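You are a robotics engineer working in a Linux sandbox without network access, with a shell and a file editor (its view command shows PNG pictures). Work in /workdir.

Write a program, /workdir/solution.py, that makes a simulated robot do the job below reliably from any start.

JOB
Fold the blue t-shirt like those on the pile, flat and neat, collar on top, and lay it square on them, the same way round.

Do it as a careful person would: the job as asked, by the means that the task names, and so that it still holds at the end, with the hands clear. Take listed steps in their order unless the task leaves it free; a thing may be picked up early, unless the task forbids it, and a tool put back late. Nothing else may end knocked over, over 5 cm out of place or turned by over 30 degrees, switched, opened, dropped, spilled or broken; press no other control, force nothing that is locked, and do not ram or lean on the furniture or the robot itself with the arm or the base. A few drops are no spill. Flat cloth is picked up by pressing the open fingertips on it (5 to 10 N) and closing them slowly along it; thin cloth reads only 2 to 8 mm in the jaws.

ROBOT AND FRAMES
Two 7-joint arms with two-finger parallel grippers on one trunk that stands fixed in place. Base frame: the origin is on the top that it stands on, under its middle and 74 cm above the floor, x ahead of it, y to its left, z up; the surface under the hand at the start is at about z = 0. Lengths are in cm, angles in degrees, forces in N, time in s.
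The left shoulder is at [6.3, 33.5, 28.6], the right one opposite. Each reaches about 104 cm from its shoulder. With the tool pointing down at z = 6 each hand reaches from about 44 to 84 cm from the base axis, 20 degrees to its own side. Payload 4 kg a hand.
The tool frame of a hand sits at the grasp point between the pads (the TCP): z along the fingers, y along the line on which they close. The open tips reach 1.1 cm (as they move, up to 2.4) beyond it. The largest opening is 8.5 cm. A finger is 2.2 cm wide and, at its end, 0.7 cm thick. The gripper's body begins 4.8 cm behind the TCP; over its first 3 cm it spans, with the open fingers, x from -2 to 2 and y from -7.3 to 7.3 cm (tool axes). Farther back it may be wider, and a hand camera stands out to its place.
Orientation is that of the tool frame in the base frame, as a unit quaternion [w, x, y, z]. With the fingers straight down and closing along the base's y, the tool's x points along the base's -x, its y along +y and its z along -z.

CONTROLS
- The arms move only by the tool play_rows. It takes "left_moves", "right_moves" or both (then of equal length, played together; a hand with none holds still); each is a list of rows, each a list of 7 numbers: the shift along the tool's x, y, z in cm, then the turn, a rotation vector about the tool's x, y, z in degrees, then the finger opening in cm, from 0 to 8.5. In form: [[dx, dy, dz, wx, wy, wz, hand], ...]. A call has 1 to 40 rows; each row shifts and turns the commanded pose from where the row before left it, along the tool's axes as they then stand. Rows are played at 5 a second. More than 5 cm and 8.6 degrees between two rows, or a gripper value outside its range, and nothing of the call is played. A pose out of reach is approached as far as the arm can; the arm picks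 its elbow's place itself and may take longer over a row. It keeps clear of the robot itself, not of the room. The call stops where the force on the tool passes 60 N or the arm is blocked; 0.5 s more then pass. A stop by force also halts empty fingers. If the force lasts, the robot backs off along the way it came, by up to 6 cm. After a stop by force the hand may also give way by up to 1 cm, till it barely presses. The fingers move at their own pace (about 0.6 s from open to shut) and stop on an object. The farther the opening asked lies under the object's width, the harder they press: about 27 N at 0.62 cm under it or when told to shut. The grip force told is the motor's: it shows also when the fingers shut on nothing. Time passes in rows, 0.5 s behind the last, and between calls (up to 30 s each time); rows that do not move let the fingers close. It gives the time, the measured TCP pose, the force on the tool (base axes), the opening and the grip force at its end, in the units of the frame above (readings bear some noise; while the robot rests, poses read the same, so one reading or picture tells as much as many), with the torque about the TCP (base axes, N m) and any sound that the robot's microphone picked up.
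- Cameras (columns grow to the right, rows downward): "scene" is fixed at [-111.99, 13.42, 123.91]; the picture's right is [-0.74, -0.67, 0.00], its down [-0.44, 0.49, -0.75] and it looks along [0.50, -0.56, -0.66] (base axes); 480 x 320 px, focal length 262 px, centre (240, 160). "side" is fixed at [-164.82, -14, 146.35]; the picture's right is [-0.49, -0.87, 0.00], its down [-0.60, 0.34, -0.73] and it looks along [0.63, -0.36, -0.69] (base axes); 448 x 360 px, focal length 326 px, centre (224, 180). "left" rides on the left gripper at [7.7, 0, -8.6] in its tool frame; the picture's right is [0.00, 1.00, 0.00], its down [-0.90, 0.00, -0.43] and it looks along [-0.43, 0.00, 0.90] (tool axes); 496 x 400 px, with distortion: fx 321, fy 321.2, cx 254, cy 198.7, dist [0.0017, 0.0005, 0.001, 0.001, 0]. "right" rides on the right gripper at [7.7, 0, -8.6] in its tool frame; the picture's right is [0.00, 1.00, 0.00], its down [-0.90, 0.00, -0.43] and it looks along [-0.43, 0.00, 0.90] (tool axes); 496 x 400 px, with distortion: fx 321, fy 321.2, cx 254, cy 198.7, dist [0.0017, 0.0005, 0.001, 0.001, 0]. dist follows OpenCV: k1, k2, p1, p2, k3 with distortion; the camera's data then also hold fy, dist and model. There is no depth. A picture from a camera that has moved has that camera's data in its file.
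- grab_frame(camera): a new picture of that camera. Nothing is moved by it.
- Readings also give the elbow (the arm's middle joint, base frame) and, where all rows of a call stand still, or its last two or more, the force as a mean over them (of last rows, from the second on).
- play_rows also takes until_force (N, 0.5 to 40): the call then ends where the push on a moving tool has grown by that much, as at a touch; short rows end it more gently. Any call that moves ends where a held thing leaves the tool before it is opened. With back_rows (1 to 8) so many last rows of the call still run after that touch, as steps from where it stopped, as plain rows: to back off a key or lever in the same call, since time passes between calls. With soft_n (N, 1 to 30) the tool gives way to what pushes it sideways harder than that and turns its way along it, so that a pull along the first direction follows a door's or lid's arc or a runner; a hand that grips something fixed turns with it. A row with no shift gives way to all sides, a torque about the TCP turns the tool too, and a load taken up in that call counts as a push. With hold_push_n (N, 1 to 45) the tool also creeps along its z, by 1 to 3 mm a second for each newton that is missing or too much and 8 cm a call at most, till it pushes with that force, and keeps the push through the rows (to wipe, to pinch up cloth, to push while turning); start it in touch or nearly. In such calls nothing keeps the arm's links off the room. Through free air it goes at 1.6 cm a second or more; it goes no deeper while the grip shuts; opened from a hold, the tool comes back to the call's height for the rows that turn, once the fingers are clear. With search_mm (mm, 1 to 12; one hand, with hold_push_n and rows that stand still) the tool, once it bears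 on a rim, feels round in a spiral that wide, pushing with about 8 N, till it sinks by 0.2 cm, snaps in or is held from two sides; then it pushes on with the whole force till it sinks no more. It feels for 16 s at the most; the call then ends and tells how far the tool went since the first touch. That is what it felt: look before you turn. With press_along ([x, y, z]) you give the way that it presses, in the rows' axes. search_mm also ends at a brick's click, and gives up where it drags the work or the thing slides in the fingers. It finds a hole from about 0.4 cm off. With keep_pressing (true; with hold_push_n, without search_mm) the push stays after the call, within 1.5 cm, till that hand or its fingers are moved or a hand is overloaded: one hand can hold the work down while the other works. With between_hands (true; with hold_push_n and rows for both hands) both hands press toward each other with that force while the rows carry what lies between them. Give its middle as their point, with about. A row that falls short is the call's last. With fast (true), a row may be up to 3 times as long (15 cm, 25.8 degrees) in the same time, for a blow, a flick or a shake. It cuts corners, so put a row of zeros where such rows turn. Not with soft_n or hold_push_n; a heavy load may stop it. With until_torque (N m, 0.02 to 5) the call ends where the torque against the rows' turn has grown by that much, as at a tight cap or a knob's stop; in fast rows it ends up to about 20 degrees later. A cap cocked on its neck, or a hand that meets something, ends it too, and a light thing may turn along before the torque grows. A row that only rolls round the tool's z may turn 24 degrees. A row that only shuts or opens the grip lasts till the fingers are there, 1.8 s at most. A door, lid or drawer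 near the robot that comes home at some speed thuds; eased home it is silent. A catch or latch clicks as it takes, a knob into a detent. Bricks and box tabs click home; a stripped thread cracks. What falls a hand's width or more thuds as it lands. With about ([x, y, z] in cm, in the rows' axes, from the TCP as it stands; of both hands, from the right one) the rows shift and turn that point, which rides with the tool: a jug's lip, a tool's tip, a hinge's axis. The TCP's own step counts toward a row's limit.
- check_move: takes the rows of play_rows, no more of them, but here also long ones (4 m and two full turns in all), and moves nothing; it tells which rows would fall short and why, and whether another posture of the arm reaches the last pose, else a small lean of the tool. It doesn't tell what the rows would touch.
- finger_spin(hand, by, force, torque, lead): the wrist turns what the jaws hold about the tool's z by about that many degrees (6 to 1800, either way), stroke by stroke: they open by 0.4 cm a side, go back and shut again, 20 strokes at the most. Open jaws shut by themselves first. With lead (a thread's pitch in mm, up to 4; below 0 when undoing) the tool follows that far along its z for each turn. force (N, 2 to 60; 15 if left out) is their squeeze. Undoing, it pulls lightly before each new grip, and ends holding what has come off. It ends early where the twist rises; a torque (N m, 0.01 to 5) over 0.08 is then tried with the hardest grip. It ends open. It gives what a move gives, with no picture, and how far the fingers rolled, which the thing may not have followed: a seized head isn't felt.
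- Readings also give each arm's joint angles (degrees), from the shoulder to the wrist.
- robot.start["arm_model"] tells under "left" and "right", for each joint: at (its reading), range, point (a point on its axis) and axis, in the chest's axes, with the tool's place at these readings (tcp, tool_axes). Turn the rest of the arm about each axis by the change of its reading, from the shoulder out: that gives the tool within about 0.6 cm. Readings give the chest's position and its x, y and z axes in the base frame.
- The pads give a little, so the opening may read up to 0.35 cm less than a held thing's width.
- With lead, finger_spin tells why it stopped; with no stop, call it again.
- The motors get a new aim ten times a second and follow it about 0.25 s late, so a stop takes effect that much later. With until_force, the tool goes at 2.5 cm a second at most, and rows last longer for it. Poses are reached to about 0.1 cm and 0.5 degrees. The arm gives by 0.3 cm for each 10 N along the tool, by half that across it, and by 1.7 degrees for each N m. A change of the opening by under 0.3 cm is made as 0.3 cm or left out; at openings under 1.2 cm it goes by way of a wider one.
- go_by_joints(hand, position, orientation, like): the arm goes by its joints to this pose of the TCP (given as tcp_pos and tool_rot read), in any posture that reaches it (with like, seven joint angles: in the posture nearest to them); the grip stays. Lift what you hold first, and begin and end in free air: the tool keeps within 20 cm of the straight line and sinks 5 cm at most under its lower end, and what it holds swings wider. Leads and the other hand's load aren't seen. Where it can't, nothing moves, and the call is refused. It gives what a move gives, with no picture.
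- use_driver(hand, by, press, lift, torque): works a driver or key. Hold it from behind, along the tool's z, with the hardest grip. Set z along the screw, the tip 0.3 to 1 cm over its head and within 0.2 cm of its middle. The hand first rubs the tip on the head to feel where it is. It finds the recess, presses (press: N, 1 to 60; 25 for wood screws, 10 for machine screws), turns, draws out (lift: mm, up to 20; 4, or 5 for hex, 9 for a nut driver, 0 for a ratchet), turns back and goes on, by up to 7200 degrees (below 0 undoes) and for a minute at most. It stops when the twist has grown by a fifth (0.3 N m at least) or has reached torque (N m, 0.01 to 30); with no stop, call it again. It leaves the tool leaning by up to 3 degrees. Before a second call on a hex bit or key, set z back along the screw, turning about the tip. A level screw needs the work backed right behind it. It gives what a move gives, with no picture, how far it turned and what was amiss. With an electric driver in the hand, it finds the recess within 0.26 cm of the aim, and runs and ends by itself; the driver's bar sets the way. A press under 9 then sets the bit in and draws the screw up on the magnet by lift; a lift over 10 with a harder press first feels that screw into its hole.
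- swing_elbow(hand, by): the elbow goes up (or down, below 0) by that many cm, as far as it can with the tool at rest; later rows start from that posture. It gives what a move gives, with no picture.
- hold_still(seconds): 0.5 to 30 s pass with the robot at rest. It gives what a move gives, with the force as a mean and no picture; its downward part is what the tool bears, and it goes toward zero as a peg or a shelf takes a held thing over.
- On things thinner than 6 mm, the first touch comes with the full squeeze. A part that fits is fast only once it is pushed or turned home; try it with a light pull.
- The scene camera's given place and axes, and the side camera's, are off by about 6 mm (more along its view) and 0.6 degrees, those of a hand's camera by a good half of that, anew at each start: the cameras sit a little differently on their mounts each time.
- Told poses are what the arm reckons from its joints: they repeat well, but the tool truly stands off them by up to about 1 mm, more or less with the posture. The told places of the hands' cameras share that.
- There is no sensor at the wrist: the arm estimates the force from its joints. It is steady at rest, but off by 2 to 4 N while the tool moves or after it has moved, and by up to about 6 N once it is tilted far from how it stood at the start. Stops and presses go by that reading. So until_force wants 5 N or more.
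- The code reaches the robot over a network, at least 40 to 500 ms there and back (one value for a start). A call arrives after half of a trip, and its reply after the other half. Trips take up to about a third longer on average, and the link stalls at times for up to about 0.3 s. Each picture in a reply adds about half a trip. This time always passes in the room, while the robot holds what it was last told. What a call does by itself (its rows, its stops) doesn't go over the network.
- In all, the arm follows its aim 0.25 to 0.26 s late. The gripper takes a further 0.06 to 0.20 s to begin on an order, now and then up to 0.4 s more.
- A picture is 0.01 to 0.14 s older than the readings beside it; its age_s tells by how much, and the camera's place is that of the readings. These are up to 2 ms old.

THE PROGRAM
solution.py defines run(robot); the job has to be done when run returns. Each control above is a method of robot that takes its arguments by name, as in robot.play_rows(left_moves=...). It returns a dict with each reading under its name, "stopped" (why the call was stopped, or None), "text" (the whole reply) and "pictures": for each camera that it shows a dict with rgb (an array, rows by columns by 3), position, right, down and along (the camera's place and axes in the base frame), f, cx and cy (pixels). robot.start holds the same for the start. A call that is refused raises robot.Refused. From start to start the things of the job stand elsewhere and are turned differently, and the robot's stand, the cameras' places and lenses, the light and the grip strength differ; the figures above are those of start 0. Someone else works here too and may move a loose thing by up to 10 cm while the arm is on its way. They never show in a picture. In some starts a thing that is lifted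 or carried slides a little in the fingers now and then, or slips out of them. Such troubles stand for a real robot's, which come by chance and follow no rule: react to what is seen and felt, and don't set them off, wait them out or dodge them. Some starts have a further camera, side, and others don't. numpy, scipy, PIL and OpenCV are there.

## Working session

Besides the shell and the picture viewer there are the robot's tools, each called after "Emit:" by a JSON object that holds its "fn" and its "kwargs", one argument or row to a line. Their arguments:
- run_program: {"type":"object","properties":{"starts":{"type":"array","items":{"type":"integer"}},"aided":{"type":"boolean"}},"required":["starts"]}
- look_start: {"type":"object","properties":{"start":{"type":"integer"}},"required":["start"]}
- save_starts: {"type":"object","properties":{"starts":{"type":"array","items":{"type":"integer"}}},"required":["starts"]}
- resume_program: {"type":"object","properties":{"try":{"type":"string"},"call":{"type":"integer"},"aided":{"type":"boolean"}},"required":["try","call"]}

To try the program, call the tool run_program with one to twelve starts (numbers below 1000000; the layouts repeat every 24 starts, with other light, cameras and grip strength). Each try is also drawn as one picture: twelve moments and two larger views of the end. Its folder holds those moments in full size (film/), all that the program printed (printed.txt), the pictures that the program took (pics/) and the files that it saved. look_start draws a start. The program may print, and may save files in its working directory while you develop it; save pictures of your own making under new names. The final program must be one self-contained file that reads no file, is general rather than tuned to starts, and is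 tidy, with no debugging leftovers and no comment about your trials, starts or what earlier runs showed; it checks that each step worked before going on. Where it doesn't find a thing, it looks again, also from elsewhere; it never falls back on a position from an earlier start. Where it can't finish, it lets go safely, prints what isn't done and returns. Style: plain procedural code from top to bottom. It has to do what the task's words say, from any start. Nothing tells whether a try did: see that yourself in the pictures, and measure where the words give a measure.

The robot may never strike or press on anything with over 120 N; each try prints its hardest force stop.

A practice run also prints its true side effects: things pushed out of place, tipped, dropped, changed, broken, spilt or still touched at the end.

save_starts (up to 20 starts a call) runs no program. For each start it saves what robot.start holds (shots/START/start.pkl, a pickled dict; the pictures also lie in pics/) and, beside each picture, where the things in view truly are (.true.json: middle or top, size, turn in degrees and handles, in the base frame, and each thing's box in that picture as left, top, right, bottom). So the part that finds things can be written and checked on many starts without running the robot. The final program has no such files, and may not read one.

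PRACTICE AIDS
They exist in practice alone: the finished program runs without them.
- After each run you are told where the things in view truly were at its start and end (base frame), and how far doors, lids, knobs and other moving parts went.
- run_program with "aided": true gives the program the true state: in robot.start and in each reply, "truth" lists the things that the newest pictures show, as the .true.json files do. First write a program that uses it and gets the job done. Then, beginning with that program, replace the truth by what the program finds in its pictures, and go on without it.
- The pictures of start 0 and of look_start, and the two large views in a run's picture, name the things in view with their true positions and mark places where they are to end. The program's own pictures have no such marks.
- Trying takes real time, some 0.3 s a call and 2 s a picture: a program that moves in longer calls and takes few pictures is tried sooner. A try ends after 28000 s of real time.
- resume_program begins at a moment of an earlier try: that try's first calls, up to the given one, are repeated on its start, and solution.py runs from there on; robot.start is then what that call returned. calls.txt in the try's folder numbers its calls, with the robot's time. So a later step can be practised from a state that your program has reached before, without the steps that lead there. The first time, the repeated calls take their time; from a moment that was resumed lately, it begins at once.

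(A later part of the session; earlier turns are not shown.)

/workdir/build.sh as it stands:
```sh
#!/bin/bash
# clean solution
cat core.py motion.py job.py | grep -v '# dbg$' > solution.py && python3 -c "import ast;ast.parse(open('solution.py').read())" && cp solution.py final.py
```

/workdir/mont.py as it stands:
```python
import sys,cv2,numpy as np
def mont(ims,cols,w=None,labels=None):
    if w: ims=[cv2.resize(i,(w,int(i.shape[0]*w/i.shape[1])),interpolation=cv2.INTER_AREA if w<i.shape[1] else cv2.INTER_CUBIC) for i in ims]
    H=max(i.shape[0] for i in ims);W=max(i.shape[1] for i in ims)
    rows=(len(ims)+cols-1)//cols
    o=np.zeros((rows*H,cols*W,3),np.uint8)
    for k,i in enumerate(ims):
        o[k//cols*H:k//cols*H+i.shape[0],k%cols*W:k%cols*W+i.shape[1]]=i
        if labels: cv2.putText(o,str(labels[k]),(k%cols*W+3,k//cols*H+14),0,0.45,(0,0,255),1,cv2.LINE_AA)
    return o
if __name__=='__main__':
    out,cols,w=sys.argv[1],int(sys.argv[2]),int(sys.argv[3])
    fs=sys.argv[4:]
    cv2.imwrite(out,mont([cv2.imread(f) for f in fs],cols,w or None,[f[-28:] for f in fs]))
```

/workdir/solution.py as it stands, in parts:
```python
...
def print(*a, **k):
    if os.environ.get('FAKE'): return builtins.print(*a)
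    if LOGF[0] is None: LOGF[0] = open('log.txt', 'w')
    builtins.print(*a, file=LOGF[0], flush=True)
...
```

Emit:
{"fn": "run_program", "kwargs": {
  "starts": [60034,60043,60025,60028],
  "aided": true
}}

```text
start 60034: the program ran to its end; ended at 91 s after 36 calls; force stops 0; side effects: none; picture: runs/056_start60034/film.png
truly, at the start (base frame, cm): blue t-shirt middle [28.7, -14.5, 3.3], its own corners (two of the hem, then the upper outer ends) [[19.0, -34.0, 0.2], [16.9, 2.9, 0.2], [39.3, -6.9, 0.1], [37.6, -19.1, 0.1]], the middle of its top edge [32.4, -15.0, 7.3], 25% lying open; folded blue t-shirt middle [17.8, -59.1, 2.9], turned -90.0 degrees; folded blue t-shirt middle [19.5, -58.8, 0.9], turned -93.0 degrees
truly, at the end (base frame, cm): blue t-shirt middle [32.0, -3.1, 0.9], its own corners (two of the hem, then the upper outer ends) [[14.8, 18.8, 0.6], [15.4, -26.7, 1.5], [41.3, -22.4, 0.1], [44.0, 19.6, 0.1]], the middle of its top edge [59.1, -3.0, 0.5], 64% lying open; folded blue t-shirt middle [17.8, -59.1, 2.9], turned -90.0 degrees
EXC Done()

start 60043: the program ran to its end; ended at 93 s after 39 calls; force stops 0; side effects: none; picture: runs/056_start60043/film.png
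truly, at the start (base frame, cm): blue t-shirt middle [31.8, -23.2, 3.3], its own corners (two of the hem, then the upper outer ends) [[37.6, -44.2, 0.2], [11.5, -18.0, 0.2], [34.7, -10.5, 0.1], [41.6, -20.6, 0.1]], the middle of its top edge [34.9, -21.1, 7.3], 25% lying open; folded blue t-shirt middle [56.0, -54.7, 2.9], turned -45.0 degrees; folded blue t-shirt middle [56.9, -53.3, 0.9], turned -48.0 degrees
truly, at the end (base frame, cm): blue t-shirt middle [31.4, -15.7, 1.0], its own corners (two of the hem, then the upper outer ends) [[5.7, -11.0, 2.1], [35.8, -43.4, 1.1], [53.4, -24.3, 0.1], [22.8, 6.1, 0.2]], the middle of its top edge [50.6, 4.8, 0.2], 67% lying open; folded blue t-shirt middle [56.0, -54.7, 2.9], turned -45.0 degrees; folded blue t-shirt middle [56.9, -53.3, 0.9], turned -48.0 degrees
EXC Done()

start 60025: the program ran to its end; ended at 80 s after 34 calls; force stops 0; side effects: none; picture: runs/056_start60025/film.png
truly, at the start (base frame, cm): blue t-shirt middle [29.4, -17.0, 3.3], its own corners (two of the hem, then the upper outer ends) [[14.9, -33.3, 0.2], [22.5, 2.8, 0.2], [41.6, -12.4, 0.1], [36.8, -23.8, 0.1]], the middle of its top edge [32.8, -18.4, 7.3], 25% lying open; folded blue t-shirt middle [19.8, -57.8, 2.9], turned -93.0 degrees; folded blue t-shirt middle [21.5, -57.9, 0.9], turned -96.0 degrees
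truly, at the end (base frame, cm): blue t-shirt middle [29.3, -1.2, 1.0], its own corners (two of the hem, then the upper outer ends) [[15.8, 20.4, 0.7], [15.8, -26.6, 1.1], [41.2, -22.4, 0.1], [36.8, 20.9, 0.5]], the middle of its top edge [56.8, 0.7, 0.6], 65% lying open; folded blue t-shirt middle [19.8, -57.8, 2.9], turned -93.0 degrees
EXC Done()

start 60028: the program ran to its end; ended at 33 s after 16 calls; force stops 0; side effects: none; picture: runs/056_start60028/film.png
truly, at the start (base frame, cm): blue t-shirt middle [40.6, -24.0, 3.3], its own corners (two of the hem, then the upper outer ends) [[46.4, -45.0, 0.2], [20.2, -19.0, 0.2], [43.3, -11.3, 0.1], [50.3, -21.4, 0.1]], the middle of its top edge [43.6, -21.8, 7.3], 25% lying open; folded blue t-shirt middle [57.7, -60.8, 2.9], turned -42.0 degrees; folded blue t-shirt middle [58.3, -59.2, 0.9], turned -45.0 degrees
truly, at the end (base frame, cm): blue t-shirt middle [40.6, -24.0, 3.3], its own corners (two of the hem, then the upper outer ends) [[46.4, -45.0, 0.2], [20.2, -19.0, 0.2], [43.3, -11.3, 0.1], [50.3, -21.4, 0.1]], the middle of its top edge [43.6, -21.8, 7.3], 25% lying open; folded blue t-shirt middle [57.7, -60.8, 2.9], turned -42.0 degrees; folded blue t-shirt middle [58.3, -59.2, 0.9], turned -45.0 degrees
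EXC FellShort("a place is out of the arms' reach")
```

```bash
cd /workdir && tail -32 runs/056_start60028/log.txt | cut -c1-260; cat runs/056_start60028/calls.txt | tail -8 | cut -c1-250
```

```text
      J [57, 32, 1, 44, -15, 88, 62] dE0 c0 [-12, 31, 25, 46, -3, 88, -29] dE3 c0 lerr1 w19
   cam 4
   * corners [[[38.5, 58.7], 1.34], [[18.5, 43.5], 0.46], [[55.1, 43.7], 0.63]]
[24s t=25.0] play  l:[27.7, 39.6, 15.0] [4, -25, 100] F[0, 0, -1] o8.52 r:[-2.2, 46.9, 43.3] [10, -17, 120] F[-1, 2, -1] o0.0
      J [61, 57, 9, 48, -22, 53, 33] dE1 c0 [-12, 31, 25, 46, -3, 88, -29] dE3 c0 lerr1 w22
   cam 5
   * corner [-0.3, 0.5]
[26s t=27.8] play  l:[18.9, 42.4, 7.2] [5, -28, 100] F[-2, 0, 0] o4.04 r:[-2.2, 46.9, 43.3] [10, -17, 120] F[-1, 2, -1] o0.0 left hand out of reach, approached as far as the arm can: row 4 (row 4: joint 4 at its end (1 is at the shoulder); short by 4.2 cm and 
      J [58, 85, 11, 2, -22, 67, 24] dE2 c22 [-12, 31, 25, 46, -3, 88, -29] dE3 c0 lerr25 w24
Traceback (most recent call last):
  File "solution.py", line 1509, in run
    fold_onto_pile()
    ~~~~~~~~~~~~~~^^
  File "solution.py", line 1484, in fold_onto_pile
    near = fold_hem_under(spread_shirt(cams, edge + 26), edge if left > PILE_PLAY else -np.inf)
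                          ~~~~~~~~~~~~^^^^^^^^^^^^^^^^^
  File "solution.py", line 1150, in spread_shirt
    take_corner("left", hem["left"], grasps)
    ~~~~~~~~~~~^^^^^^^^^^^^^^^^^^^^^^^^^^^^^
  File "solution.py", line 1093, in take_corner
    pinch({hand: grasp}, gap)
    ~~~~~^^^^^^^^^^^^^^^^^^^^
  File "solution.py", line 777, in pinch
    play(steps, {hand: gap * (1 - np.r_[np.zeros(coming), shut]) for hand in poses})
    ~~~~^^^^^^^^^^^^^^^^^^^^^^^^^^^^^^^^^^^^^^^^^^^^^^^^^^^^^^^^^^^^^^^^^^^^^^^^^^^^
  File "solution.py", line 692, in play
    raise FellShort("a place is out of the arms' reach")
<run_path>.FellShort: a place is out of the arms' reach

The job is not done: a place is out of the arms' reach
[29s t=32.8] play  l:[20.2, 41.4, 17.2] [5, -29, 100] F[0, -1, -2] o2.96 r:[-1.2, 46.6, 53.0] [11, -18, 120] F[0, 0, 0] o3.0
      J [58, 77, 10, 2, -21, 74, 23] dE1 c22 [-22, 43, -18, 2, 31, 117, -30] dE1 c50 lerr5 w26 rerr41 w53
9 15.7 s play_rows
10 21.3 s play_rows
11 22.9 s play_rows
12 23.1 s grab_frame
13 25.0 s play_rows
14 25.1 s grab_frame
15 27.8 s play_rows
16 32.8 s play_rows
```

```bash
cd /workdir && ./build.sh && grep -nE 'dbg|V\.|show\(|film\(|anchor|truth|guarded|open\(' solution.py; awk 'length>120' solution.py; python3 -m pyflakes solution.py 2>&1 | head; md5sum solution.py; wc -l solution.py; cp solution.py sol_057.py; cp job.py job_057.py; python3 -c "print(61008%24)"
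```

```text
python3.13: No module named pyflakes
1d36e599a9ca9f433b57fb0faba1d87f  solution.py
1380 solution.py
0
```

Emit:
{"fn": "run_program", "kwargs": {
  "starts": [61008,61009,61010,61011,61012,61013,61014,61015,61016,61017,61018,61019]
}}

```text
start 61008: the program ran to its end; ended at 210 s after 78 calls; force stops 0; side effects: none; picture: runs/057_start61008/film.png
truly, at the start (base frame, cm): blue t-shirt middle [32.8, -20.2, 3.3], its own corners (two of the hem, then the upper outer ends) [[40.0, -40.8, 0.2], [12.1, -16.6, 0.2], [34.7, -7.3, 0.1], [42.3, -17.0, 0.1]], the middle of its top edge [35.7, -17.9, 7.3], 25% lying open; folded blue t-shirt middle [53.4, -58.2, 2.9], turned -44.0 degrees; folded blue t-shirt middle [54.3, -56.6, 0.9], turned -46.0 degrees
truly, at the end (base frame, cm): blue t-shirt middle [51.8, -59.3, 4.9], its own corners (two of the hem, then the upper outer ends) [[57.7, -45.5, 4.3], [58.1, -52.3, 4.6], [51.9, -51.6, 4.0], [59.3, -57.4, 5.4]], the middle of its top edge [65.3, -45.7, 4.1], 30% lying open; folded blue t-shirt middle [53.0, -58.4, 2.9], turned -44.0 degrees; folded blue t-shirt middle [53.9, -56.9, 0.9], turned -45.0 degrees

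start 61009: the program ran to its end; ended at 260 s after 90 calls; force stops 0; side effects: none; picture: runs/057_start61009/film.png
truly, at the start (base frame, cm): blue t-shirt middle [29.4, -17.0, 3.3], its own corners (two of the hem, then the upper outer ends) [[14.9, -33.3, 0.2], [22.5, 2.8, 0.2], [41.6, -12.4, 0.1], [36.8, -23.8, 0.1]], the middle of its top edge [32.8, -18.4, 7.3], 25% lying open; folded blue t-shirt middle [19.8, -57.8, 2.9], turned -93.0 degrees; folded blue t-shirt middle [21.5, -57.9, 0.9], turned -96.0 degrees
truly, at the end (base frame, cm): blue t-shirt middle [18.5, -55.3, 5.0], its own corners (two of the hem, then the upper outer ends) [[31.7, -52.3, 4.1], [29.3, -58.1, 4.4], [24.7, -49.7, 4.0], [24.4, -60.0, 4.9]], the middle of its top edge [37.2, -57.3, 4.1], 29% lying open; folded blue t-shirt middle [19.7, -55.5, 2.9], turned -95.0 degrees; folded blue t-shirt middle [21.2, -55.8, 0.9], turned -95.0 degrees

start 61010: the program ran to its end; ended at 259 s after 80 calls; force stops 0; side effects: none; picture: runs/057_start61010/film.png
truly, at the start (base frame, cm): blue t-shirt middle [38.8, -23.8, 3.3], its own corners (two of the hem, then the upper outer ends) [[45.1, -44.6, 0.2], [18.3, -19.2, 0.2], [41.3, -11.0, 0.1], [48.4, -21.0, 0.1]], the middle of its top edge [41.8, -21.6, 7.3], 25% lying open; folded blue t-shirt middle [55.9, -61.8, 2.9], turned -46.0 degrees; folded blue t-shirt middle [56.9, -60.5, 0.9], turned -49.0 degrees
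truly, at the end (base frame, cm): blue t-shirt middle [55.4, -63.9, 4.8], its own corners (two of the hem, then the upper outer ends) [[62.4, -53.0, 4.2], [66.7, -58.6, 4.3], [54.7, -56.9, 4.0], [64.4, -61.5, 4.9]], the middle of its top edge [68.6, -50.4, 4.2], 30% lying open; folded blue t-shirt middle [55.6, -62.9, 2.9], turned -45.0 degrees; folded blue t-shirt middle [56.8, -61.4, 0.9], turned -47.0 degrees

start 61011: the program ran to its end; ended at 258 s after 94 calls; force stops 0; side effects: none; picture: runs/057_start61011/film.png
truly, at the start (base frame, cm): blue t-shirt middle [30.5, -18.6, 3.3], its own corners (two of the hem, then the upper outer ends) [[19.4, -37.3, 0.2], [20.0, -0.4, 0.2], [41.6, -11.8, 0.1], [39.1, -23.8, 0.1]], the middle of its top edge [34.2, -19.3, 7.3], 25% lying open; folded blue t-shirt middle [16.7, -58.9, 2.9], turned -89.0 degrees; folded blue t-shirt middle [18.4, -58.4, 0.9], turned -91.0 degrees
truly, at the end (base frame, cm): blue t-shirt middle [14.4, -59.0, 5.0], its own corners (two of the hem, then the upper outer ends) [[26.5, -53.4, 4.3], [27.1, -60.5, 4.1], [18.6, -53.7, 4.0], [20.3, -62.7, 5.2]], the middle of its top edge [33.0, -58.9, 4.1], 30% lying open; folded blue t-shirt middle [15.5, -58.7, 2.9], turned -89.0 degrees; folded blue t-shirt middle [16.9, -58.9, 0.9], turned -89.0 degrees

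start 61012: the program ran to its end; ended at 237 s after 81 calls; force stops 0; side effects: none; picture: runs/057_start61012/film.png
truly, at the start (base frame, cm): blue t-shirt middle [40.6, -24.0, 3.3], its own corners (two of the hem, then the upper outer ends) [[46.4, -45.0, 0.2], [20.2, -19.0, 0.2], [43.3, -11.3, 0.1], [50.3, -21.4, 0.1]], the middle of its top edge [43.6, -21.8, 7.3], 25% lying open; folded blue t-shirt middle [57.7, -60.8, 2.9], turned -42.0 degrees; folded blue t-shirt middle [58.3, -59.2, 0.9], turned -45.0 degrees
truly, at the end (base frame, cm): blue t-shirt middle [55.7, -63.0, 5.0], its own corners (two of the hem, then the upper outer ends) [[61.6, -51.1, 4.5], [62.3, -57.2, 4.6], [56.5, -55.7, 4.0], [62.5, -59.1, 5.1]], the middle of its top edge [69.1, -48.8, 4.1], 30% lying open; folded blue t-shirt middle [56.8, -61.9, 2.9], turned -42.0 degrees; folded blue t-shirt middle [57.6, -60.1, 0.9], turned -44.0 degrees

start 61013: the program ran to its end; ended at 241 s after 85 calls; force stops 0; side effects: none; picture: runs/057_start61013/film.png
truly, at the start (base frame, cm): blue t-shirt middle [36.2, -25.6, 3.3], its own corners (two of the hem, then the upper outer ends) [[36.2, -47.4, 0.2], [17.9, -15.3, 0.2], [42.3, -14.1, 0.1], [46.3, -25.8, 0.1]], the middle of its top edge [39.7, -24.4, 7.3], 25% lying open; folded blue t-shirt middle [56.8, -60.3, 2.9], turned -48.0 degrees; folded blue t-shirt middle [58.0, -59.1, 0.9], turned -50.0 degrees
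truly, at the end (base frame, cm): blue t-shirt middle [54.5, -61.8, 4.9], its own corners (two of the hem, then the upper outer ends) [[55.2, -47.0, 6.1], [62.2, -56.5, 4.2], [53.8, -55.4, 4.0], [62.3, -52.8, 4.4]], the middle of its top edge [69.1, -49.9, 4.1], 31% lying open; folded blue t-shirt middle [56.4, -60.7, 2.9], turned -48.0 degrees; folded blue t-shirt middle [57.6, -59.5, 0.9], turned -48.0 degrees

start 61014: the program ran to its end; ended at 232 s after 83 calls; force stops 0; side effects: none; picture: runs/057_start61014/film.png
truly, at the start (base frame, cm): blue t-shirt middle [34.7, -17.3, 3.3], its own corners (two of the hem, then the upper outer ends) [[42.3, -37.7, 0.2], [13.9, -14.2, 0.2], [36.3, -4.4, 0.1], [44.1, -13.9, 0.1]], the middle of its top edge [37.5, -14.9, 7.3], 25% lying open; folded blue t-shirt middle [53.4, -58.2, 2.9], turned -44.0 degrees; folded blue t-shirt middle [54.3, -56.6, 0.9], turned -46.0 degrees
truly, at the end (base frame, cm): blue t-shirt middle [51.7, -59.7, 4.9], its own corners (two of the hem, then the upper outer ends) [[56.2, -45.6, 4.7], [57.8, -53.7, 4.5], [52.5, -52.4, 4.0], [59.4, -56.8, 4.9]], the middle of its top edge [64.6, -45.8, 4.1], 31% lying open; folded blue t-shirt middle [52.8, -58.5, 2.9], turned -44.0 degrees; folded blue t-shirt middle [53.6, -56.9, 0.9], turned -45.0 degrees

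start 61015: the program ran to its end; ended at 228 s after 72 calls; force stops 0; side effects: none; picture: runs/057_start61015/film.png
truly, at the start (base frame, cm): blue t-shirt middle [17.1, -7.5, 3.3], its own corners (two of the hem, then the upper outer ends) [[25.9, -27.4, 0.2], [-3.8, -5.5, 0.2], [18.0, 5.5, 0.1], [26.3, -3.5, 0.1]], the middle of its top edge [19.8, -4.9, 7.3], 24% lying open; folded blue t-shirt middle [38.0, -44.7, 2.9], turned -44.0 degrees; folded blue t-shirt middle [38.9, -43.2, 0.9], turned -47.0 degrees
truly, at the end (base frame, cm): blue t-shirt middle [35.9, -46.4, 5.0], its own corners (two of the hem, then the upper outer ends) [[42.3, -28.7, 4.1], [40.8, -40.8, 4.4], [35.1, -41.2, 4.0], [41.6, -42.4, 5.5]], the middle of its top edge [49.5, -33.7, 4.1], 29% lying open; folded blue t-shirt middle [38.0, -44.7, 2.9], turned -44.0 degrees

start 61016: the program ran to its end; ended at 271 s after 97 calls; force stops 0; side effects: none; picture: runs/057_start61016/film.png
truly, at the start (base frame, cm): blue t-shirt middle [27.9, -13.8, 3.3], its own corners (two of the hem, then the upper outer ends) [[18.3, -33.3, 0.2], [16.0, 3.6, 0.2], [38.4, -6.1, 0.1], [36.9, -18.3, 0.1]], the middle of its top edge [31.6, -14.2, 7.3], 25% lying open; folded blue t-shirt middle [16.1, -59.0, 2.9], turned -89.0 degrees; folded blue t-shirt middle [17.8, -58.4, 0.9], turned -91.0 degrees; yellow plug middle [29.2, -86.0, 0.6], turned -90.0 degrees
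truly, at the end (base frame, cm): blue t-shirt middle [15.0, -56.6, 4.8], its own corners (two of the hem, then the upper outer ends) [[27.6, -52.5, 4.9], [24.5, -59.2, 4.5], [21.1, -50.7, 4.0], [21.8, -59.3, 5.1]], the middle of its top edge [34.6, -56.8, 3.8], 31% lying open; folded blue t-shirt middle [15.7, -57.4, 2.9], turned -90.0 degrees; folded blue t-shirt middle [17.6, -57.8, 0.9], turned -91.0 degrees

start 61017: the program ran to its end; ended at 230 s after 82 calls; force stops 0; side effects: none; picture: runs/057_start61017/film.png
truly, at the start (base frame, cm): blue t-shirt middle [36.0, -23.1, 3.3], its own corners (two of the hem, then the upper outer ends) [[41.5, -44.2, 0.2], [15.7, -17.7, 0.2], [39.0, -10.4, 0.1], [45.7, -20.7, 0.1]], the middle of its top edge [39.1, -21.0, 7.3], 25% lying open; folded blue t-shirt middle [57.9, -60.2, 2.9], turned -44.0 degrees; folded blue t-shirt middle [58.7, -58.6, 0.9], turned -46.0 degrees
truly, at the end (base frame, cm): blue t-shirt middle [57.2, -61.4, 4.9], its own corners (two of the hem, then the upper outer ends) [[61.0, -46.8, 4.3], [66.1, -54.4, 4.1], [57.8, -54.2, 4.0], [62.5, -58.5, 4.7]], the middle of its top edge [70.4, -48.1, 4.1], 31% lying open; folded blue t-shirt middle [57.5, -60.7, 2.9], turned -44.0 degrees; folded blue t-shirt middle [58.3, -59.2, 0.9], turned -45.0 degrees

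start 61018: the program ran to its end; ended at 251 s after 91 calls; force stops 0; side effects: none; picture: runs/057_start61018/film.png
truly, at the start (base frame, cm): blue t-shirt middle [28.7, -14.5, 3.3], its own corners (two of the hem, then the upper outer ends) [[19.0, -34.0, 0.2], [16.9, 2.9, 0.2], [39.3, -6.9, 0.1], [37.6, -19.1, 0.1]], the middle of its top edge [32.4, -15.0, 7.3], 25% lying open; folded blue t-shirt middle [17.8, -59.1, 2.9], turned -90.0 degrees; folded blue t-shirt middle [19.5, -58.8, 0.9], turned -93.0 degrees
truly, at the end (base frame, cm): blue t-shirt middle [16.4, -58.7, 4.9], its own corners (two of the hem, then the upper outer ends) [[29.3, -54.1, 4.1], [27.7, -59.9, 4.4], [23.0, -52.0, 4.0], [21.2, -62.1, 5.1]], the middle of its top edge [35.3, -58.7, 4.2], 30% lying open; folded blue t-shirt middle [17.4, -58.0, 2.9], turned -91.0 degrees; folded blue t-shirt middle [19.0, -57.0, 0.9], turned -91.0 degrees

start 61019: the program ran to its end; ended at 221 s after 83 calls; force stops 0; side effects: none; picture: runs/057_start61019/film.png
truly, at the start (base frame, cm): blue t-shirt middle [33.5, -23.7, 3.3], its own corners (two of the hem, then the upper outer ends) [[37.1, -45.1, 0.2], [13.7, -16.6, 0.2], [37.5, -11.3, 0.1], [43.4, -22.1, 0.1]], the middle of its top edge [36.7, -21.8, 7.3], 25% lying open; folded blue t-shirt middle [57.2, -54.5, 2.9], turned -43.0 degrees; folded blue t-shirt middle [57.9, -52.9, 0.9], turned -45.0 degrees; yellow plug middle [81.4, -68.5, 0.6], turned -45.0 degrees
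truly, at the end (base frame, cm): blue t-shirt middle [55.0, -55.9, 4.9], its own corners (two of the hem, then the upper outer ends) [[57.9, -44.0, 4.5], [64.4, -48.8, 4.1], [54.7, -50.7, 4.0], [61.4, -53.5, 5.2]], the middle of its top edge [67.6, -42.4, 4.1], 30% lying open; folded blue t-shirt middle [56.3, -54.7, 2.9], turned -43.0 degrees; folded blue t-shirt middle [57.2, -53.2, 0.9], turned -44.0 degrees
```

```bash
cd /workdir && cat >> ends.txt <<'E'
057 61008 53.0 -58.4 -44
057 61009 19.7 -55.5 -95
057 61010 55.6 -62.9 -45
057 61011 15.5 -58.7 -89
057 61012 56.8 -61.9 -42
057 61013 56.4 -60.7 -48
057 61014 52.8 -58.5 -44
057 61015 38.0 -44.7 -44
057 61016 15.7 -57.4 -90
057 61017 57.5 -60.7 -44
057 61018 17.4 -58.0 -91
057 61019 56.3 -54.7 -43
E
python3 ze.py 057 6 6; cat runs/057_*/printed.txt
```

```text
61008 outline beyond the pile: left 0.9 right -0.1 collar 0.6 fold 0.7 | size 29.3 x 38.5
61009 outline beyond the pile: left 1.4 right -0.3 collar 0.4 fold 0.4 | size 29.7 x 38.0
61010 outline beyond the pile: left -0.1 right 1.7 collar 0.4 fold -0.6 | size 30.2 x 37.0
61011 outline beyond the pile: left -0.3 right 0.5 collar -0.1 fold -0.8 | size 28.8 x 36.3
61012 outline beyond the pile: left 1.0 right 0.5 collar 0.7 fold 1.1 | size 30.2 x 39.0
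61013 outline beyond the pile: left 1.2 right 0.9 collar -0.6 fold 1.2 | size 30.7 x 37.8
61014 outline beyond the pile: left 0.5 right 0.9 collar 0.9 fold 1.2 | size 30.0 x 39.3
61015 outline beyond the pile: left 1.9 right 0.2 collar -1.4 fold 1.4 | size 30.7 x 37.2
61016 outline beyond the pile: left 2.2 right -0.6 collar 1.2 fold -0.3 | size 30.2 x 38.2
61017 outline beyond the pile: left 0.4 right 0.9 collar 0.7 fold -0.1 | size 29.8 x 37.8
61018 outline beyond the pile: left 0.0 right 0.4 collar 0.4 fold -0.8 | size 29.0 x 36.8
61019 outline beyond the pile: left 1.0 right 0.4 collar -0.4 fold 0.6 | size 30.0 x 37.3
```

View /workdir/v/a.png

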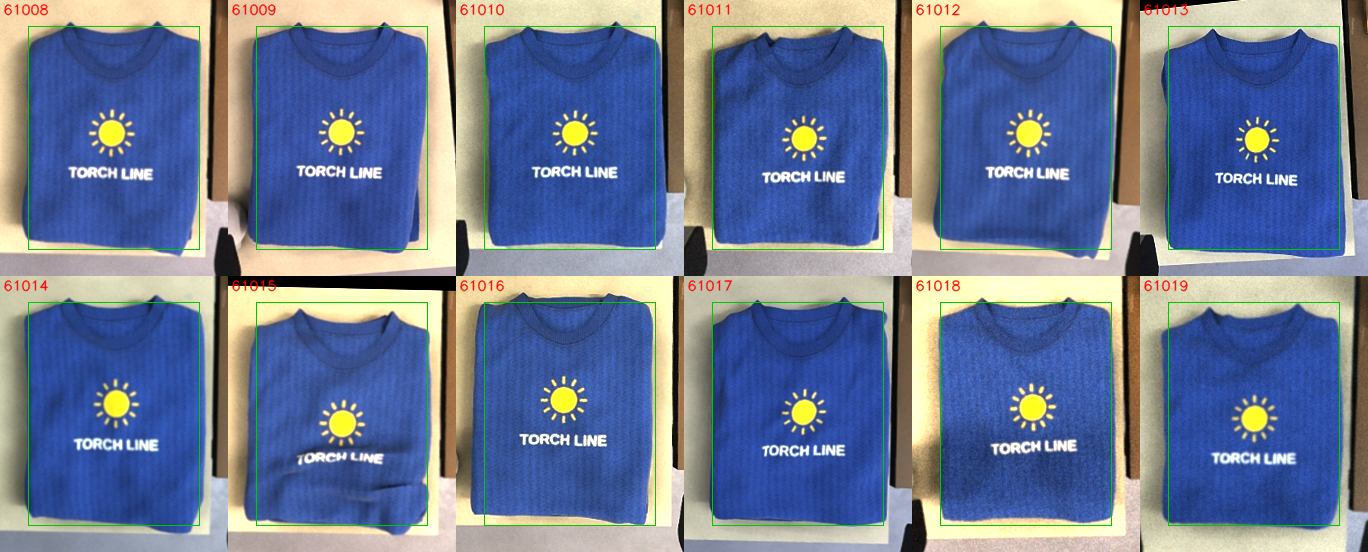

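```bash
cd /workdir && ls runs/057_start61015/pics | grep png | tr '\n' ' '; python3 mont.py v/a.png 4 400 $(ls runs/057_start61015/pics/*_{left,right}.png | sort | tail -n 8); ls -d runs/* | grep -E 'start' | awk -F'start' '{n=$2+0; if (n%24==7) print $0}' | tail -20 | tr '\n' ' '
```

```text
000_left.png 000_right.png 000_scene.png 000_side.png 002_left.png 003_right.png 006_right.png 014_left.png 025_left.png 028_left.png 039_right.png 053_left.png 068_right.png 071_left.png 097_right.png runs/019_start7 runs/041_start7 runs/042_start103 runs/042_start127 runs/042_start55 runs/042_start79 runs/043_start151 runs/043_start175 runs/047_start223 runs/053_start50023 runs/054_start50047 runs/057_start61015 
```

View /workdir/v/a.png

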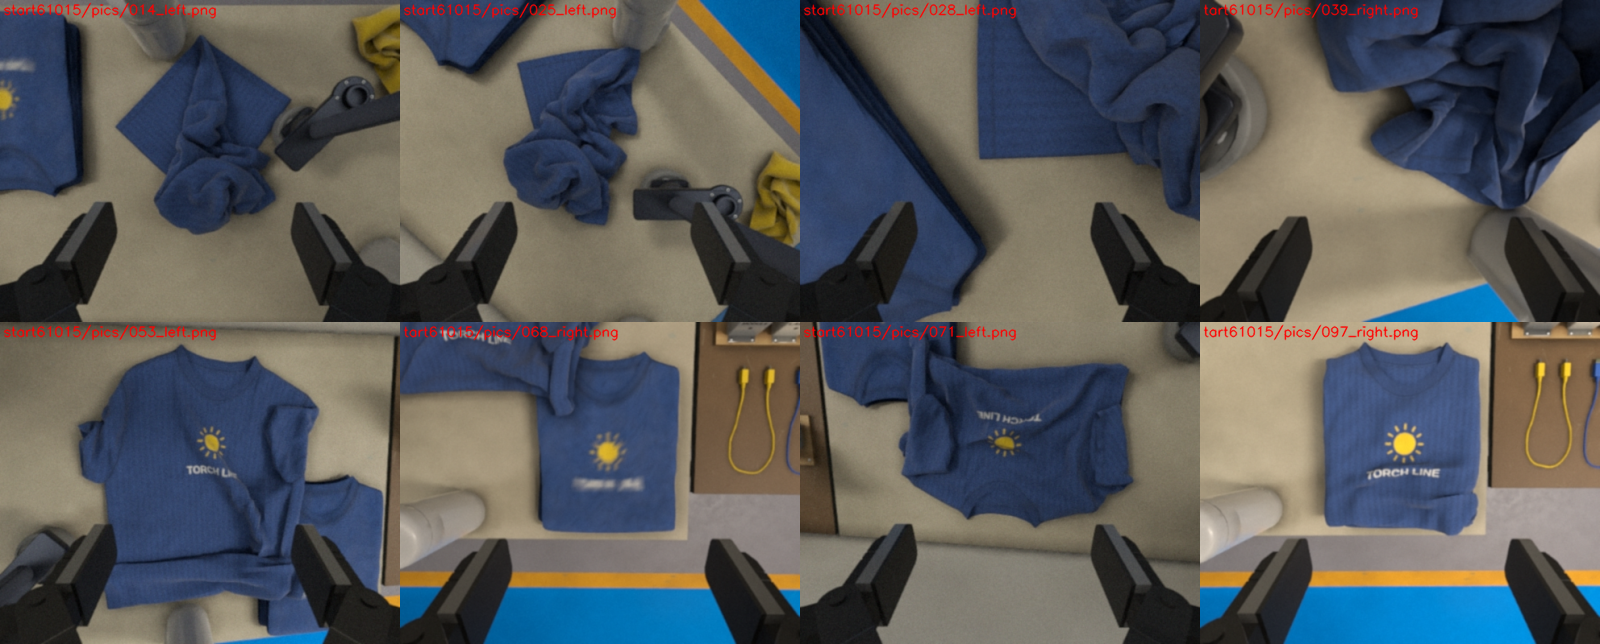

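```bash
cd /workdir && fs=""; for r in 042_start103 042_start127 043_start151 043_start175 047_start223 053_start50023; do l=$(ls runs/$r/pics/*_left.png | sort | tail -n 2); e=$(ls runs/$r/pics/*_right.png | sort | tail -n 1); fs="$fs $l $e"; done; python3 mont.py v/a.png 6 280 $fs
```

```text
(no output)
```

View /workdir/v/a.png

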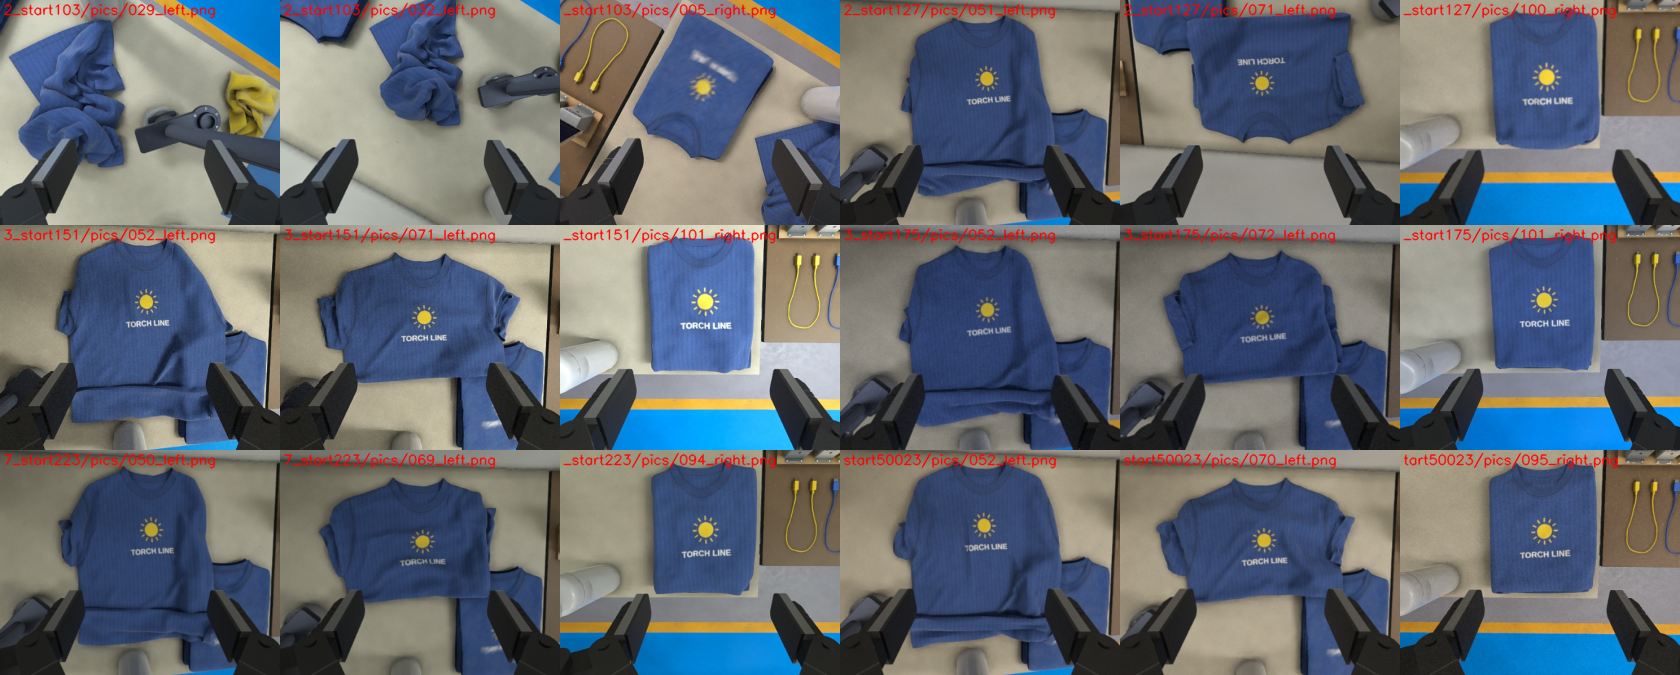

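Emit:
{"fn": "run_program", "kwargs": {
  "starts": [61020,61021,61022,61023,61024,61025,61026,61027,61028,61029,61030,61031]
}}

```text
start 61020: the program ran to its end; ended at 224 s after 84 calls; force stops 0; side effects: none; picture: runs/058_start61020/film.png
truly, at the start (base frame, cm): blue t-shirt middle [32.8, -20.7, 3.3], its own corners (two of the hem, then the upper outer ends) [[39.4, -41.4, 0.2], [12.3, -16.4, 0.2], [35.1, -7.8, 0.1], [42.4, -17.7, 0.1]], the middle of its top edge [35.8, -18.4, 7.3], 25% lying open; folded blue t-shirt middle [53.4, -58.2, 2.9], turned -44.0 degrees; folded blue t-shirt middle [54.3, -56.6, 0.9], turned -46.0 degrees
truly, at the end (base frame, cm): blue t-shirt middle [51.8, -58.8, 4.9], its own corners (two of the hem, then the upper outer ends) [[57.0, -42.9, 4.4], [63.0, -52.1, 4.2], [52.0, -51.4, 4.1], [57.1, -59.2, 4.8]], the middle of its top edge [63.4, -45.2, 4.1], 29% lying open; folded blue t-shirt middle [52.7, -58.4, 2.9], turned -44.0 degrees; folded blue t-shirt middle [53.5, -56.8, 0.9], turned -45.0 degrees

start 61021: the program ran to its end; ended at 209 s after 79 calls; force stops 0; side effects: none; picture: runs/058_start61021/film.png
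truly, at the start (base frame, cm): blue t-shirt middle [33.7, -20.2, 3.3], its own corners (two of the hem, then the upper outer ends) [[38.4, -41.5, 0.2], [13.6, -14.1, 0.2], [37.1, -7.6, 0.1], [43.5, -18.2, 0.1]], the middle of its top edge [36.9, -18.2, 7.3], 25% lying open; folded blue t-shirt middle [57.5, -53.9, 2.9], turned -45.0 degrees; folded blue t-shirt middle [58.5, -52.5, 0.9], turned -48.0 degrees
truly, at the end (base frame, cm): blue t-shirt middle [57.0, -54.5, 4.9], its own corners (two of the hem, then the upper outer ends) [[64.2, -41.7, 4.1], [67.7, -47.8, 4.1], [56.7, -47.5, 4.0], [60.8, -53.3, 4.6]], the middle of its top edge [70.3, -41.5, 4.0], 30% lying open; folded blue t-shirt middle [57.0, -54.4, 2.9], turned -45.0 degrees; folded blue t-shirt middle [58.3, -53.2, 0.9], turned -47.0 degrees

start 61022: the program ran to its end; ended at 239 s after 86 calls; force stops 0; side effects: none; picture: runs/058_start61022/film.png
truly, at the start (base frame, cm): blue t-shirt middle [33.4, -23.3, 3.3], its own corners (two of the hem, then the upper outer ends) [[38.6, -44.4, 0.2], [13.1, -17.7, 0.2], [36.5, -10.6, 0.1], [43.1, -20.9, 0.1]], the middle of its top edge [36.5, -21.2, 7.3], 25% lying open; folded blue t-shirt middle [54.2, -57.0, 2.9], turned -46.0 degrees; folded blue t-shirt middle [55.2, -55.6, 0.9], turned -48.0 degrees
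truly, at the end (base frame, cm): blue t-shirt middle [52.5, -57.4, 5.0], its own corners (two of the hem, then the upper outer ends) [[58.4, -43.6, 4.1], [58.9, -52.5, 4.5], [53.1, -50.0, 4.0], [59.8, -55.2, 4.9]], the middle of its top edge [65.7, -43.4, 4.1], 29% lying open; folded blue t-shirt middle [53.6, -57.2, 2.9], turned -45.0 degrees; folded blue t-shirt middle [54.7, -55.7, 0.9], turned -46.0 degrees

start 61023: the program ran to its end; ended at 245 s after 93 calls; force stops 0; side effects: none; picture: runs/058_start61023/film.png
truly, at the start (base frame, cm): blue t-shirt middle [30.3, -16.8, 3.3], its own corners (two of the hem, then the upper outer ends) [[21.8, -36.8, 0.2], [17.6, -0.1, 0.2], [40.5, -8.6, 0.1], [39.5, -20.8, 0.1]], the middle of its top edge [34.1, -17.0, 7.3], 25% lying open; folded blue t-shirt middle [23.4, -59.0, 2.9], turned -88.0 degrees; folded blue t-shirt middle [25.0, -58.3, 0.9], turned -90.0 degrees
truly, at the end (base frame, cm): blue t-shirt middle [20.2, -57.5, 4.9], its own corners (two of the hem, then the upper outer ends) [[30.1, -48.8, 4.5], [29.2, -57.0, 4.4], [25.8, -49.8, 4.0], [26.6, -60.0, 5.1]], the middle of its top edge [39.4, -57.5, 4.1], 30% lying open; folded blue t-shirt middle [22.1, -57.7, 2.9], turned -88.0 degrees; folded blue t-shirt middle [23.6, -56.6, 0.9], turned -89.0 degrees

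start 61024: the program ran to its end; ended at 229 s after 80 calls; force stops 0; side effects: none; picture: runs/058_start61024/film.png
truly, at the start (base frame, cm): blue t-shirt middle [33.8, -20.1, 3.3], its own corners (two of the hem, then the upper outer ends) [[37.7, -41.5, 0.2], [14.0, -13.2, 0.2], [37.8, -7.6, 0.1], [43.7, -18.4, 0.1]], the middle of its top edge [37.1, -18.2, 7.3], 25% lying open; folded blue t-shirt middle [59.1, -51.7, 2.9], turned -47.0 degrees; folded blue t-shirt middle [60.2, -50.5, 0.9], turned -49.0 degrees
truly, at the end (base frame, cm): blue t-shirt middle [57.1, -52.9, 5.0], its own corners (two of the hem, then the upper outer ends) [[60.6, -40.7, 4.5], [64.0, -45.8, 4.1], [55.0, -45.8, 4.0], [62.1, -50.5, 5.1]], the middle of its top edge [71.1, -40.2, 4.1], 30% lying open; folded blue t-shirt middle [58.2, -52.0, 2.9], turned -46.0 degrees; folded blue t-shirt middle [59.6, -50.8, 0.9], turned -48.0 degrees

start 61025: the program ran to its end; ended at 258 s after 92 calls; force stops 0; side effects: none; picture: runs/058_start61025/film.png
truly, at the start (base frame, cm): blue t-shirt middle [26.2, -13.7, 3.3], its own corners (two of the hem, then the upper outer ends) [[17.3, -33.6, 0.2], [13.6, 3.1, 0.2], [36.4, -5.6, 0.1], [35.3, -17.9, 0.1]], the middle of its top edge [29.9, -14.0, 7.3], 25% lying open; folded blue t-shirt middle [18.3, -58.6, 2.9], turned -89.0 degrees; folded blue t-shirt middle [20.0, -58.2, 0.9], turned -92.0 degrees
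truly, at the end (base frame, cm): blue t-shirt middle [17.1, -57.3, 4.9], its own corners (two of the hem, then the upper outer ends) [[27.5, -52.0, 4.8], [29.5, -59.6, 4.6], [24.4, -51.7, 4.0], [22.0, -61.6, 4.9]], the middle of its top edge [35.2, -56.1, 4.1], 29% lying open; folded blue t-shirt middle [17.7, -57.0, 2.9], turned -89.0 degrees; folded blue t-shirt middle [19.4, -56.9, 0.9], turned -90.0 degrees

start 61026: the program ran to its end; ended at 220 s after 84 calls; force stops 0; side effects: none; picture: runs/058_start61026/film.png
truly, at the start (base frame, cm): blue t-shirt middle [33.8, -20.2, 3.3], its own corners (two of the hem, then the upper outer ends) [[39.6, -41.2, 0.2], [13.4, -15.1, 0.2], [36.6, -7.5, 0.1], [43.5, -17.6, 0.1]], the middle of its top edge [36.9, -18.1, 7.3], 25% lying open; folded blue t-shirt middle [54.4, -56.6, 2.9], turned -45.0 degrees; folded blue t-shirt middle [55.3, -55.1, 0.9], turned -48.0 degrees
truly, at the end (base frame, cm): blue t-shirt middle [53.8, -58.0, 5.0], its own corners (two of the hem, then the upper outer ends) [[59.9, -48.5, 4.4], [66.1, -53.5, 4.1], [58.9, -52.3, 4.8], [60.5, -58.3, 5.6]], the middle of its top edge [65.5, -44.9, 4.2], 29% lying open; folded blue t-shirt middle [54.0, -57.3, 2.9], turned -44.0 degrees; folded blue t-shirt middle [55.0, -55.7, 0.9], turned -46.0 degrees

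start 61027: the program ran to its end; ended at 221 s after 87 calls; force stops 0; side effects: none; picture: runs/058_start61027/film.png
truly, at the start (base frame, cm): blue t-shirt middle [31.8, -23.2, 3.3], its own corners (two of the hem, then the upper outer ends) [[37.6, -44.2, 0.2], [11.5, -18.0, 0.2], [34.7, -10.5, 0.1], [41.6, -20.6, 0.1]], the middle of its top edge [34.9, -21.1, 7.3], 25% lying open; folded blue t-shirt middle [56.0, -54.7, 2.9], turned -45.0 degrees; folded blue t-shirt middle [56.9, -53.3, 0.9], turned -48.0 degrees
truly, at the end (base frame, cm): blue t-shirt middle [56.5, -56.6, 5.4], its own corners (two of the hem, then the upper outer ends) [[33.7, -54.2, 3.9], [49.5, -73.0, 4.1], [59.9, -46.6, 4.0], [64.3, -52.1, 5.8]], the middle of its top edge [67.1, -50.4, 5.4], 29% lying open; folded blue t-shirt middle [55.5, -55.0, 2.9], turned -45.0 degrees
The job is not done: a shirt does not lie with its collar to the wall
Things could not be put back: a shirt does not lie with its collar to the wall

start 61028: the program ran to its end; ended at 261 s after 104 calls; force stops 0; side effects: none; picture: runs/058_start61028/film.png
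truly, at the start (base frame, cm): blue t-shirt middle [31.1, -18.5, 3.3], its own corners (two of the hem, then the upper outer ends) [[20.0, -37.2, 0.2], [20.6, -0.3, 0.2], [42.2, -11.7, 0.1], [39.7, -23.7, 0.1]], the middle of its top edge [34.8, -19.2, 7.3], 25% lying open; folded blue t-shirt middle [17.3, -59.6, 2.9], turned -89.0 degrees; folded blue t-shirt middle [19.0, -59.1, 0.9], turned -91.0 degrees
truly, at the end (base frame, cm): blue t-shirt middle [14.9, -58.3, 5.0], its own corners (two of the hem, then the upper outer ends) [[23.6, -48.9, 4.5], [24.5, -56.4, 4.6], [21.7, -50.8, 4.0], [18.4, -60.4, 5.7]], the middle of its top edge [33.5, -59.0, 4.1], 29% lying open; folded blue t-shirt middle [16.7, -58.4, 2.9], turned -90.0 degrees; folded blue t-shirt middle [18.3, -58.1, 0.9], turned -91.0 degrees

start 61029: the program ran to its end; ended at 260 s after 94 calls; force stops 0; side effects: none; picture: runs/058_start61029/film.png
truly, at the start (base frame, cm): blue t-shirt middle [30.2, -16.4, 3.3], its own corners (two of the hem, then the upper outer ends) [[21.0, -36.1, 0.2], [17.9, 0.7, 0.2], [40.6, -8.6, 0.1], [39.2, -20.8, 0.1]], the middle of its top edge [33.9, -16.8, 7.3], 25% lying open; folded blue t-shirt middle [16.7, -58.9, 2.9], turned -89.0 degrees; folded blue t-shirt middle [18.4, -58.4, 0.9], turned -91.0 degrees
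truly, at the end (base frame, cm): blue t-shirt middle [15.0, -57.2, 4.9], its own corners (two of the hem, then the upper outer ends) [[27.5, -51.0, 4.5], [25.9, -57.4, 4.5], [21.0, -50.2, 4.0], [20.3, -60.3, 4.9]], the middle of its top edge [34.1, -57.0, 4.1], 31% lying open; folded blue t-shirt middle [16.5, -57.3, 2.9], turned -89.0 degrees; folded blue t-shirt middle [17.9, -56.5, 0.9], turned -90.0 degrees

start 61030: the program ran to its end; ended at 219 s after 80 calls; force stops 0; side effects: none; picture: runs/058_start61030/film.png
truly, at the start (base frame, cm): blue t-shirt middle [33.7, -20.2, 3.3], its own corners (two of the hem, then the upper outer ends) [[39.1, -41.3, 0.2], [13.4, -14.8, 0.2], [36.7, -7.5, 0.1], [43.4, -17.8, 0.1]], the middle of its top edge [36.8, -18.1, 7.3], 25% lying open; folded blue t-shirt middle [53.4, -58.2, 2.9], turned -44.0 degrees; folded blue t-shirt middle [54.3, -56.6, 0.9], turned -46.0 degrees; yellow lead middle [75.0, -78.6, 0.2]
truly, at the end (base frame, cm): blue t-shirt middle [52.0, -59.5, 5.0], its own corners (two of the hem, then the upper outer ends) [[57.5, -47.2, 4.1], [60.1, -52.2, 4.3], [53.8, -51.1, 4.0], [59.1, -58.1, 4.8]], the middle of its top edge [64.9, -45.8, 4.1], 30% lying open; folded blue t-shirt middle [52.8, -58.9, 2.9], turned -44.0 degrees; folded blue t-shirt middle [53.7, -57.3, 0.9], turned -45.0 degrees

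start 61031: the program ran to its end; ended at 259 s after 95 calls; force stops 0; side effects: none; picture: runs/058_start61031/film.png
truly, at the start (base frame, cm): blue t-shirt middle [33.5, -22.7, 3.3], its own corners (two of the hem, then the upper outer ends) [[36.6, -44.2, 0.2], [13.9, -15.2, 0.2], [37.8, -10.4, 0.1], [43.4, -21.4, 0.1]], the middle of its top edge [36.8, -21.0, 7.3], 25% lying open; folded blue t-shirt middle [53.4, -58.2, 2.9], turned -43.0 degrees; folded blue t-shirt middle [54.2, -56.6, 0.9], turned -45.0 degrees
truly, at the end (base frame, cm): blue t-shirt middle [53.7, -60.4, 5.0], its own corners (two of the hem, then the upper outer ends) [[54.5, -46.7, 5.2], [63.8, -53.1, 4.3], [55.7, -53.2, 4.0], [59.0, -57.9, 5.4]], the middle of its top edge [65.8, -49.2, 4.1], 29% lying open; folded blue t-shirt middle [53.5, -59.1, 2.9], turned -43.0 degrees; folded blue t-shirt middle [54.2, -57.5, 0.9], turned -44.0 degrees
```

```bash
cd /workdir && cat >> ends.txt <<'E'
058 61020 52.7 -58.4 -44
058 61021 57.0 -54.4 -45
058 61022 53.6 -57.2 -45
058 61023 22.1 -57.7 -88
058 61024 58.2 -52.0 -46
058 61025 17.7 -57.0 -89
058 61026 54.0 -57.3 -44
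058 61027 55.5 -55.0 -45
058 61028 16.7 -58.4 -90
058 61029 16.5 -57.3 -89
058 61030 52.8 -58.9 -44
058 61031 53.5 -59.1 -43
E
python3 ze.py 058 6 6; cp v/a.png v/b.png; python3 mont.py v/a.png 5 330 $(ls runs/058_start61027/pics/*_{left,right}.png | sort | tail -n 10)
```

```text
61020 outline beyond the pile: left 1.7 right 0.0 collar 0.1 fold -1.4 | size 30.3 x 35.8
61021 outline beyond the pile: left 0.7 right 0.7 collar 0.4 fold -1.4 | size 30.0 x 36.2
61022 outline beyond the pile: left 1.4 right -1.3 collar 1.2 fold -0.3 | size 28.7 x 38.2
61023 outline beyond the pile: left 1.2 right -0.1 collar 0.1 fold 1.6 | size 29.7 x 38.8
61024 outline beyond the pile: left 0.5 right 1.5 collar 0.2 fold -0.1 | size 30.7 x 37.3
61025 outline beyond the pile: left 0.7 right 0.0 collar 0.4 fold -1.4 | size 29.3 x 36.2
61026 outline beyond the pile: left 0.2 right 2.2 collar -0.6 fold -0.9 | size 31.0 x 35.7
61027 outline beyond the pile: left 1.9 right 0.4 collar -1.3 fold 3.7 | size 30.8 x 39.7
61028 outline beyond the pile: left 0.5 right 0.0 collar 0.1 fold -0.1 | size 29.2 x 37.2
61029 outline beyond the pile: left 1.5 right -0.1 collar 0.9 fold 0.1 | size 30.0 x 38.2
61030 outline beyond the pile: left 0.4 right 0.0 collar 0.6 fold -1.3 | size 29.0 x 36.5
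61031 outline beyond the pile: left -1.1 right 2.0 collar 0.1 fold -0.3 | size 29.5 x 37.0
```

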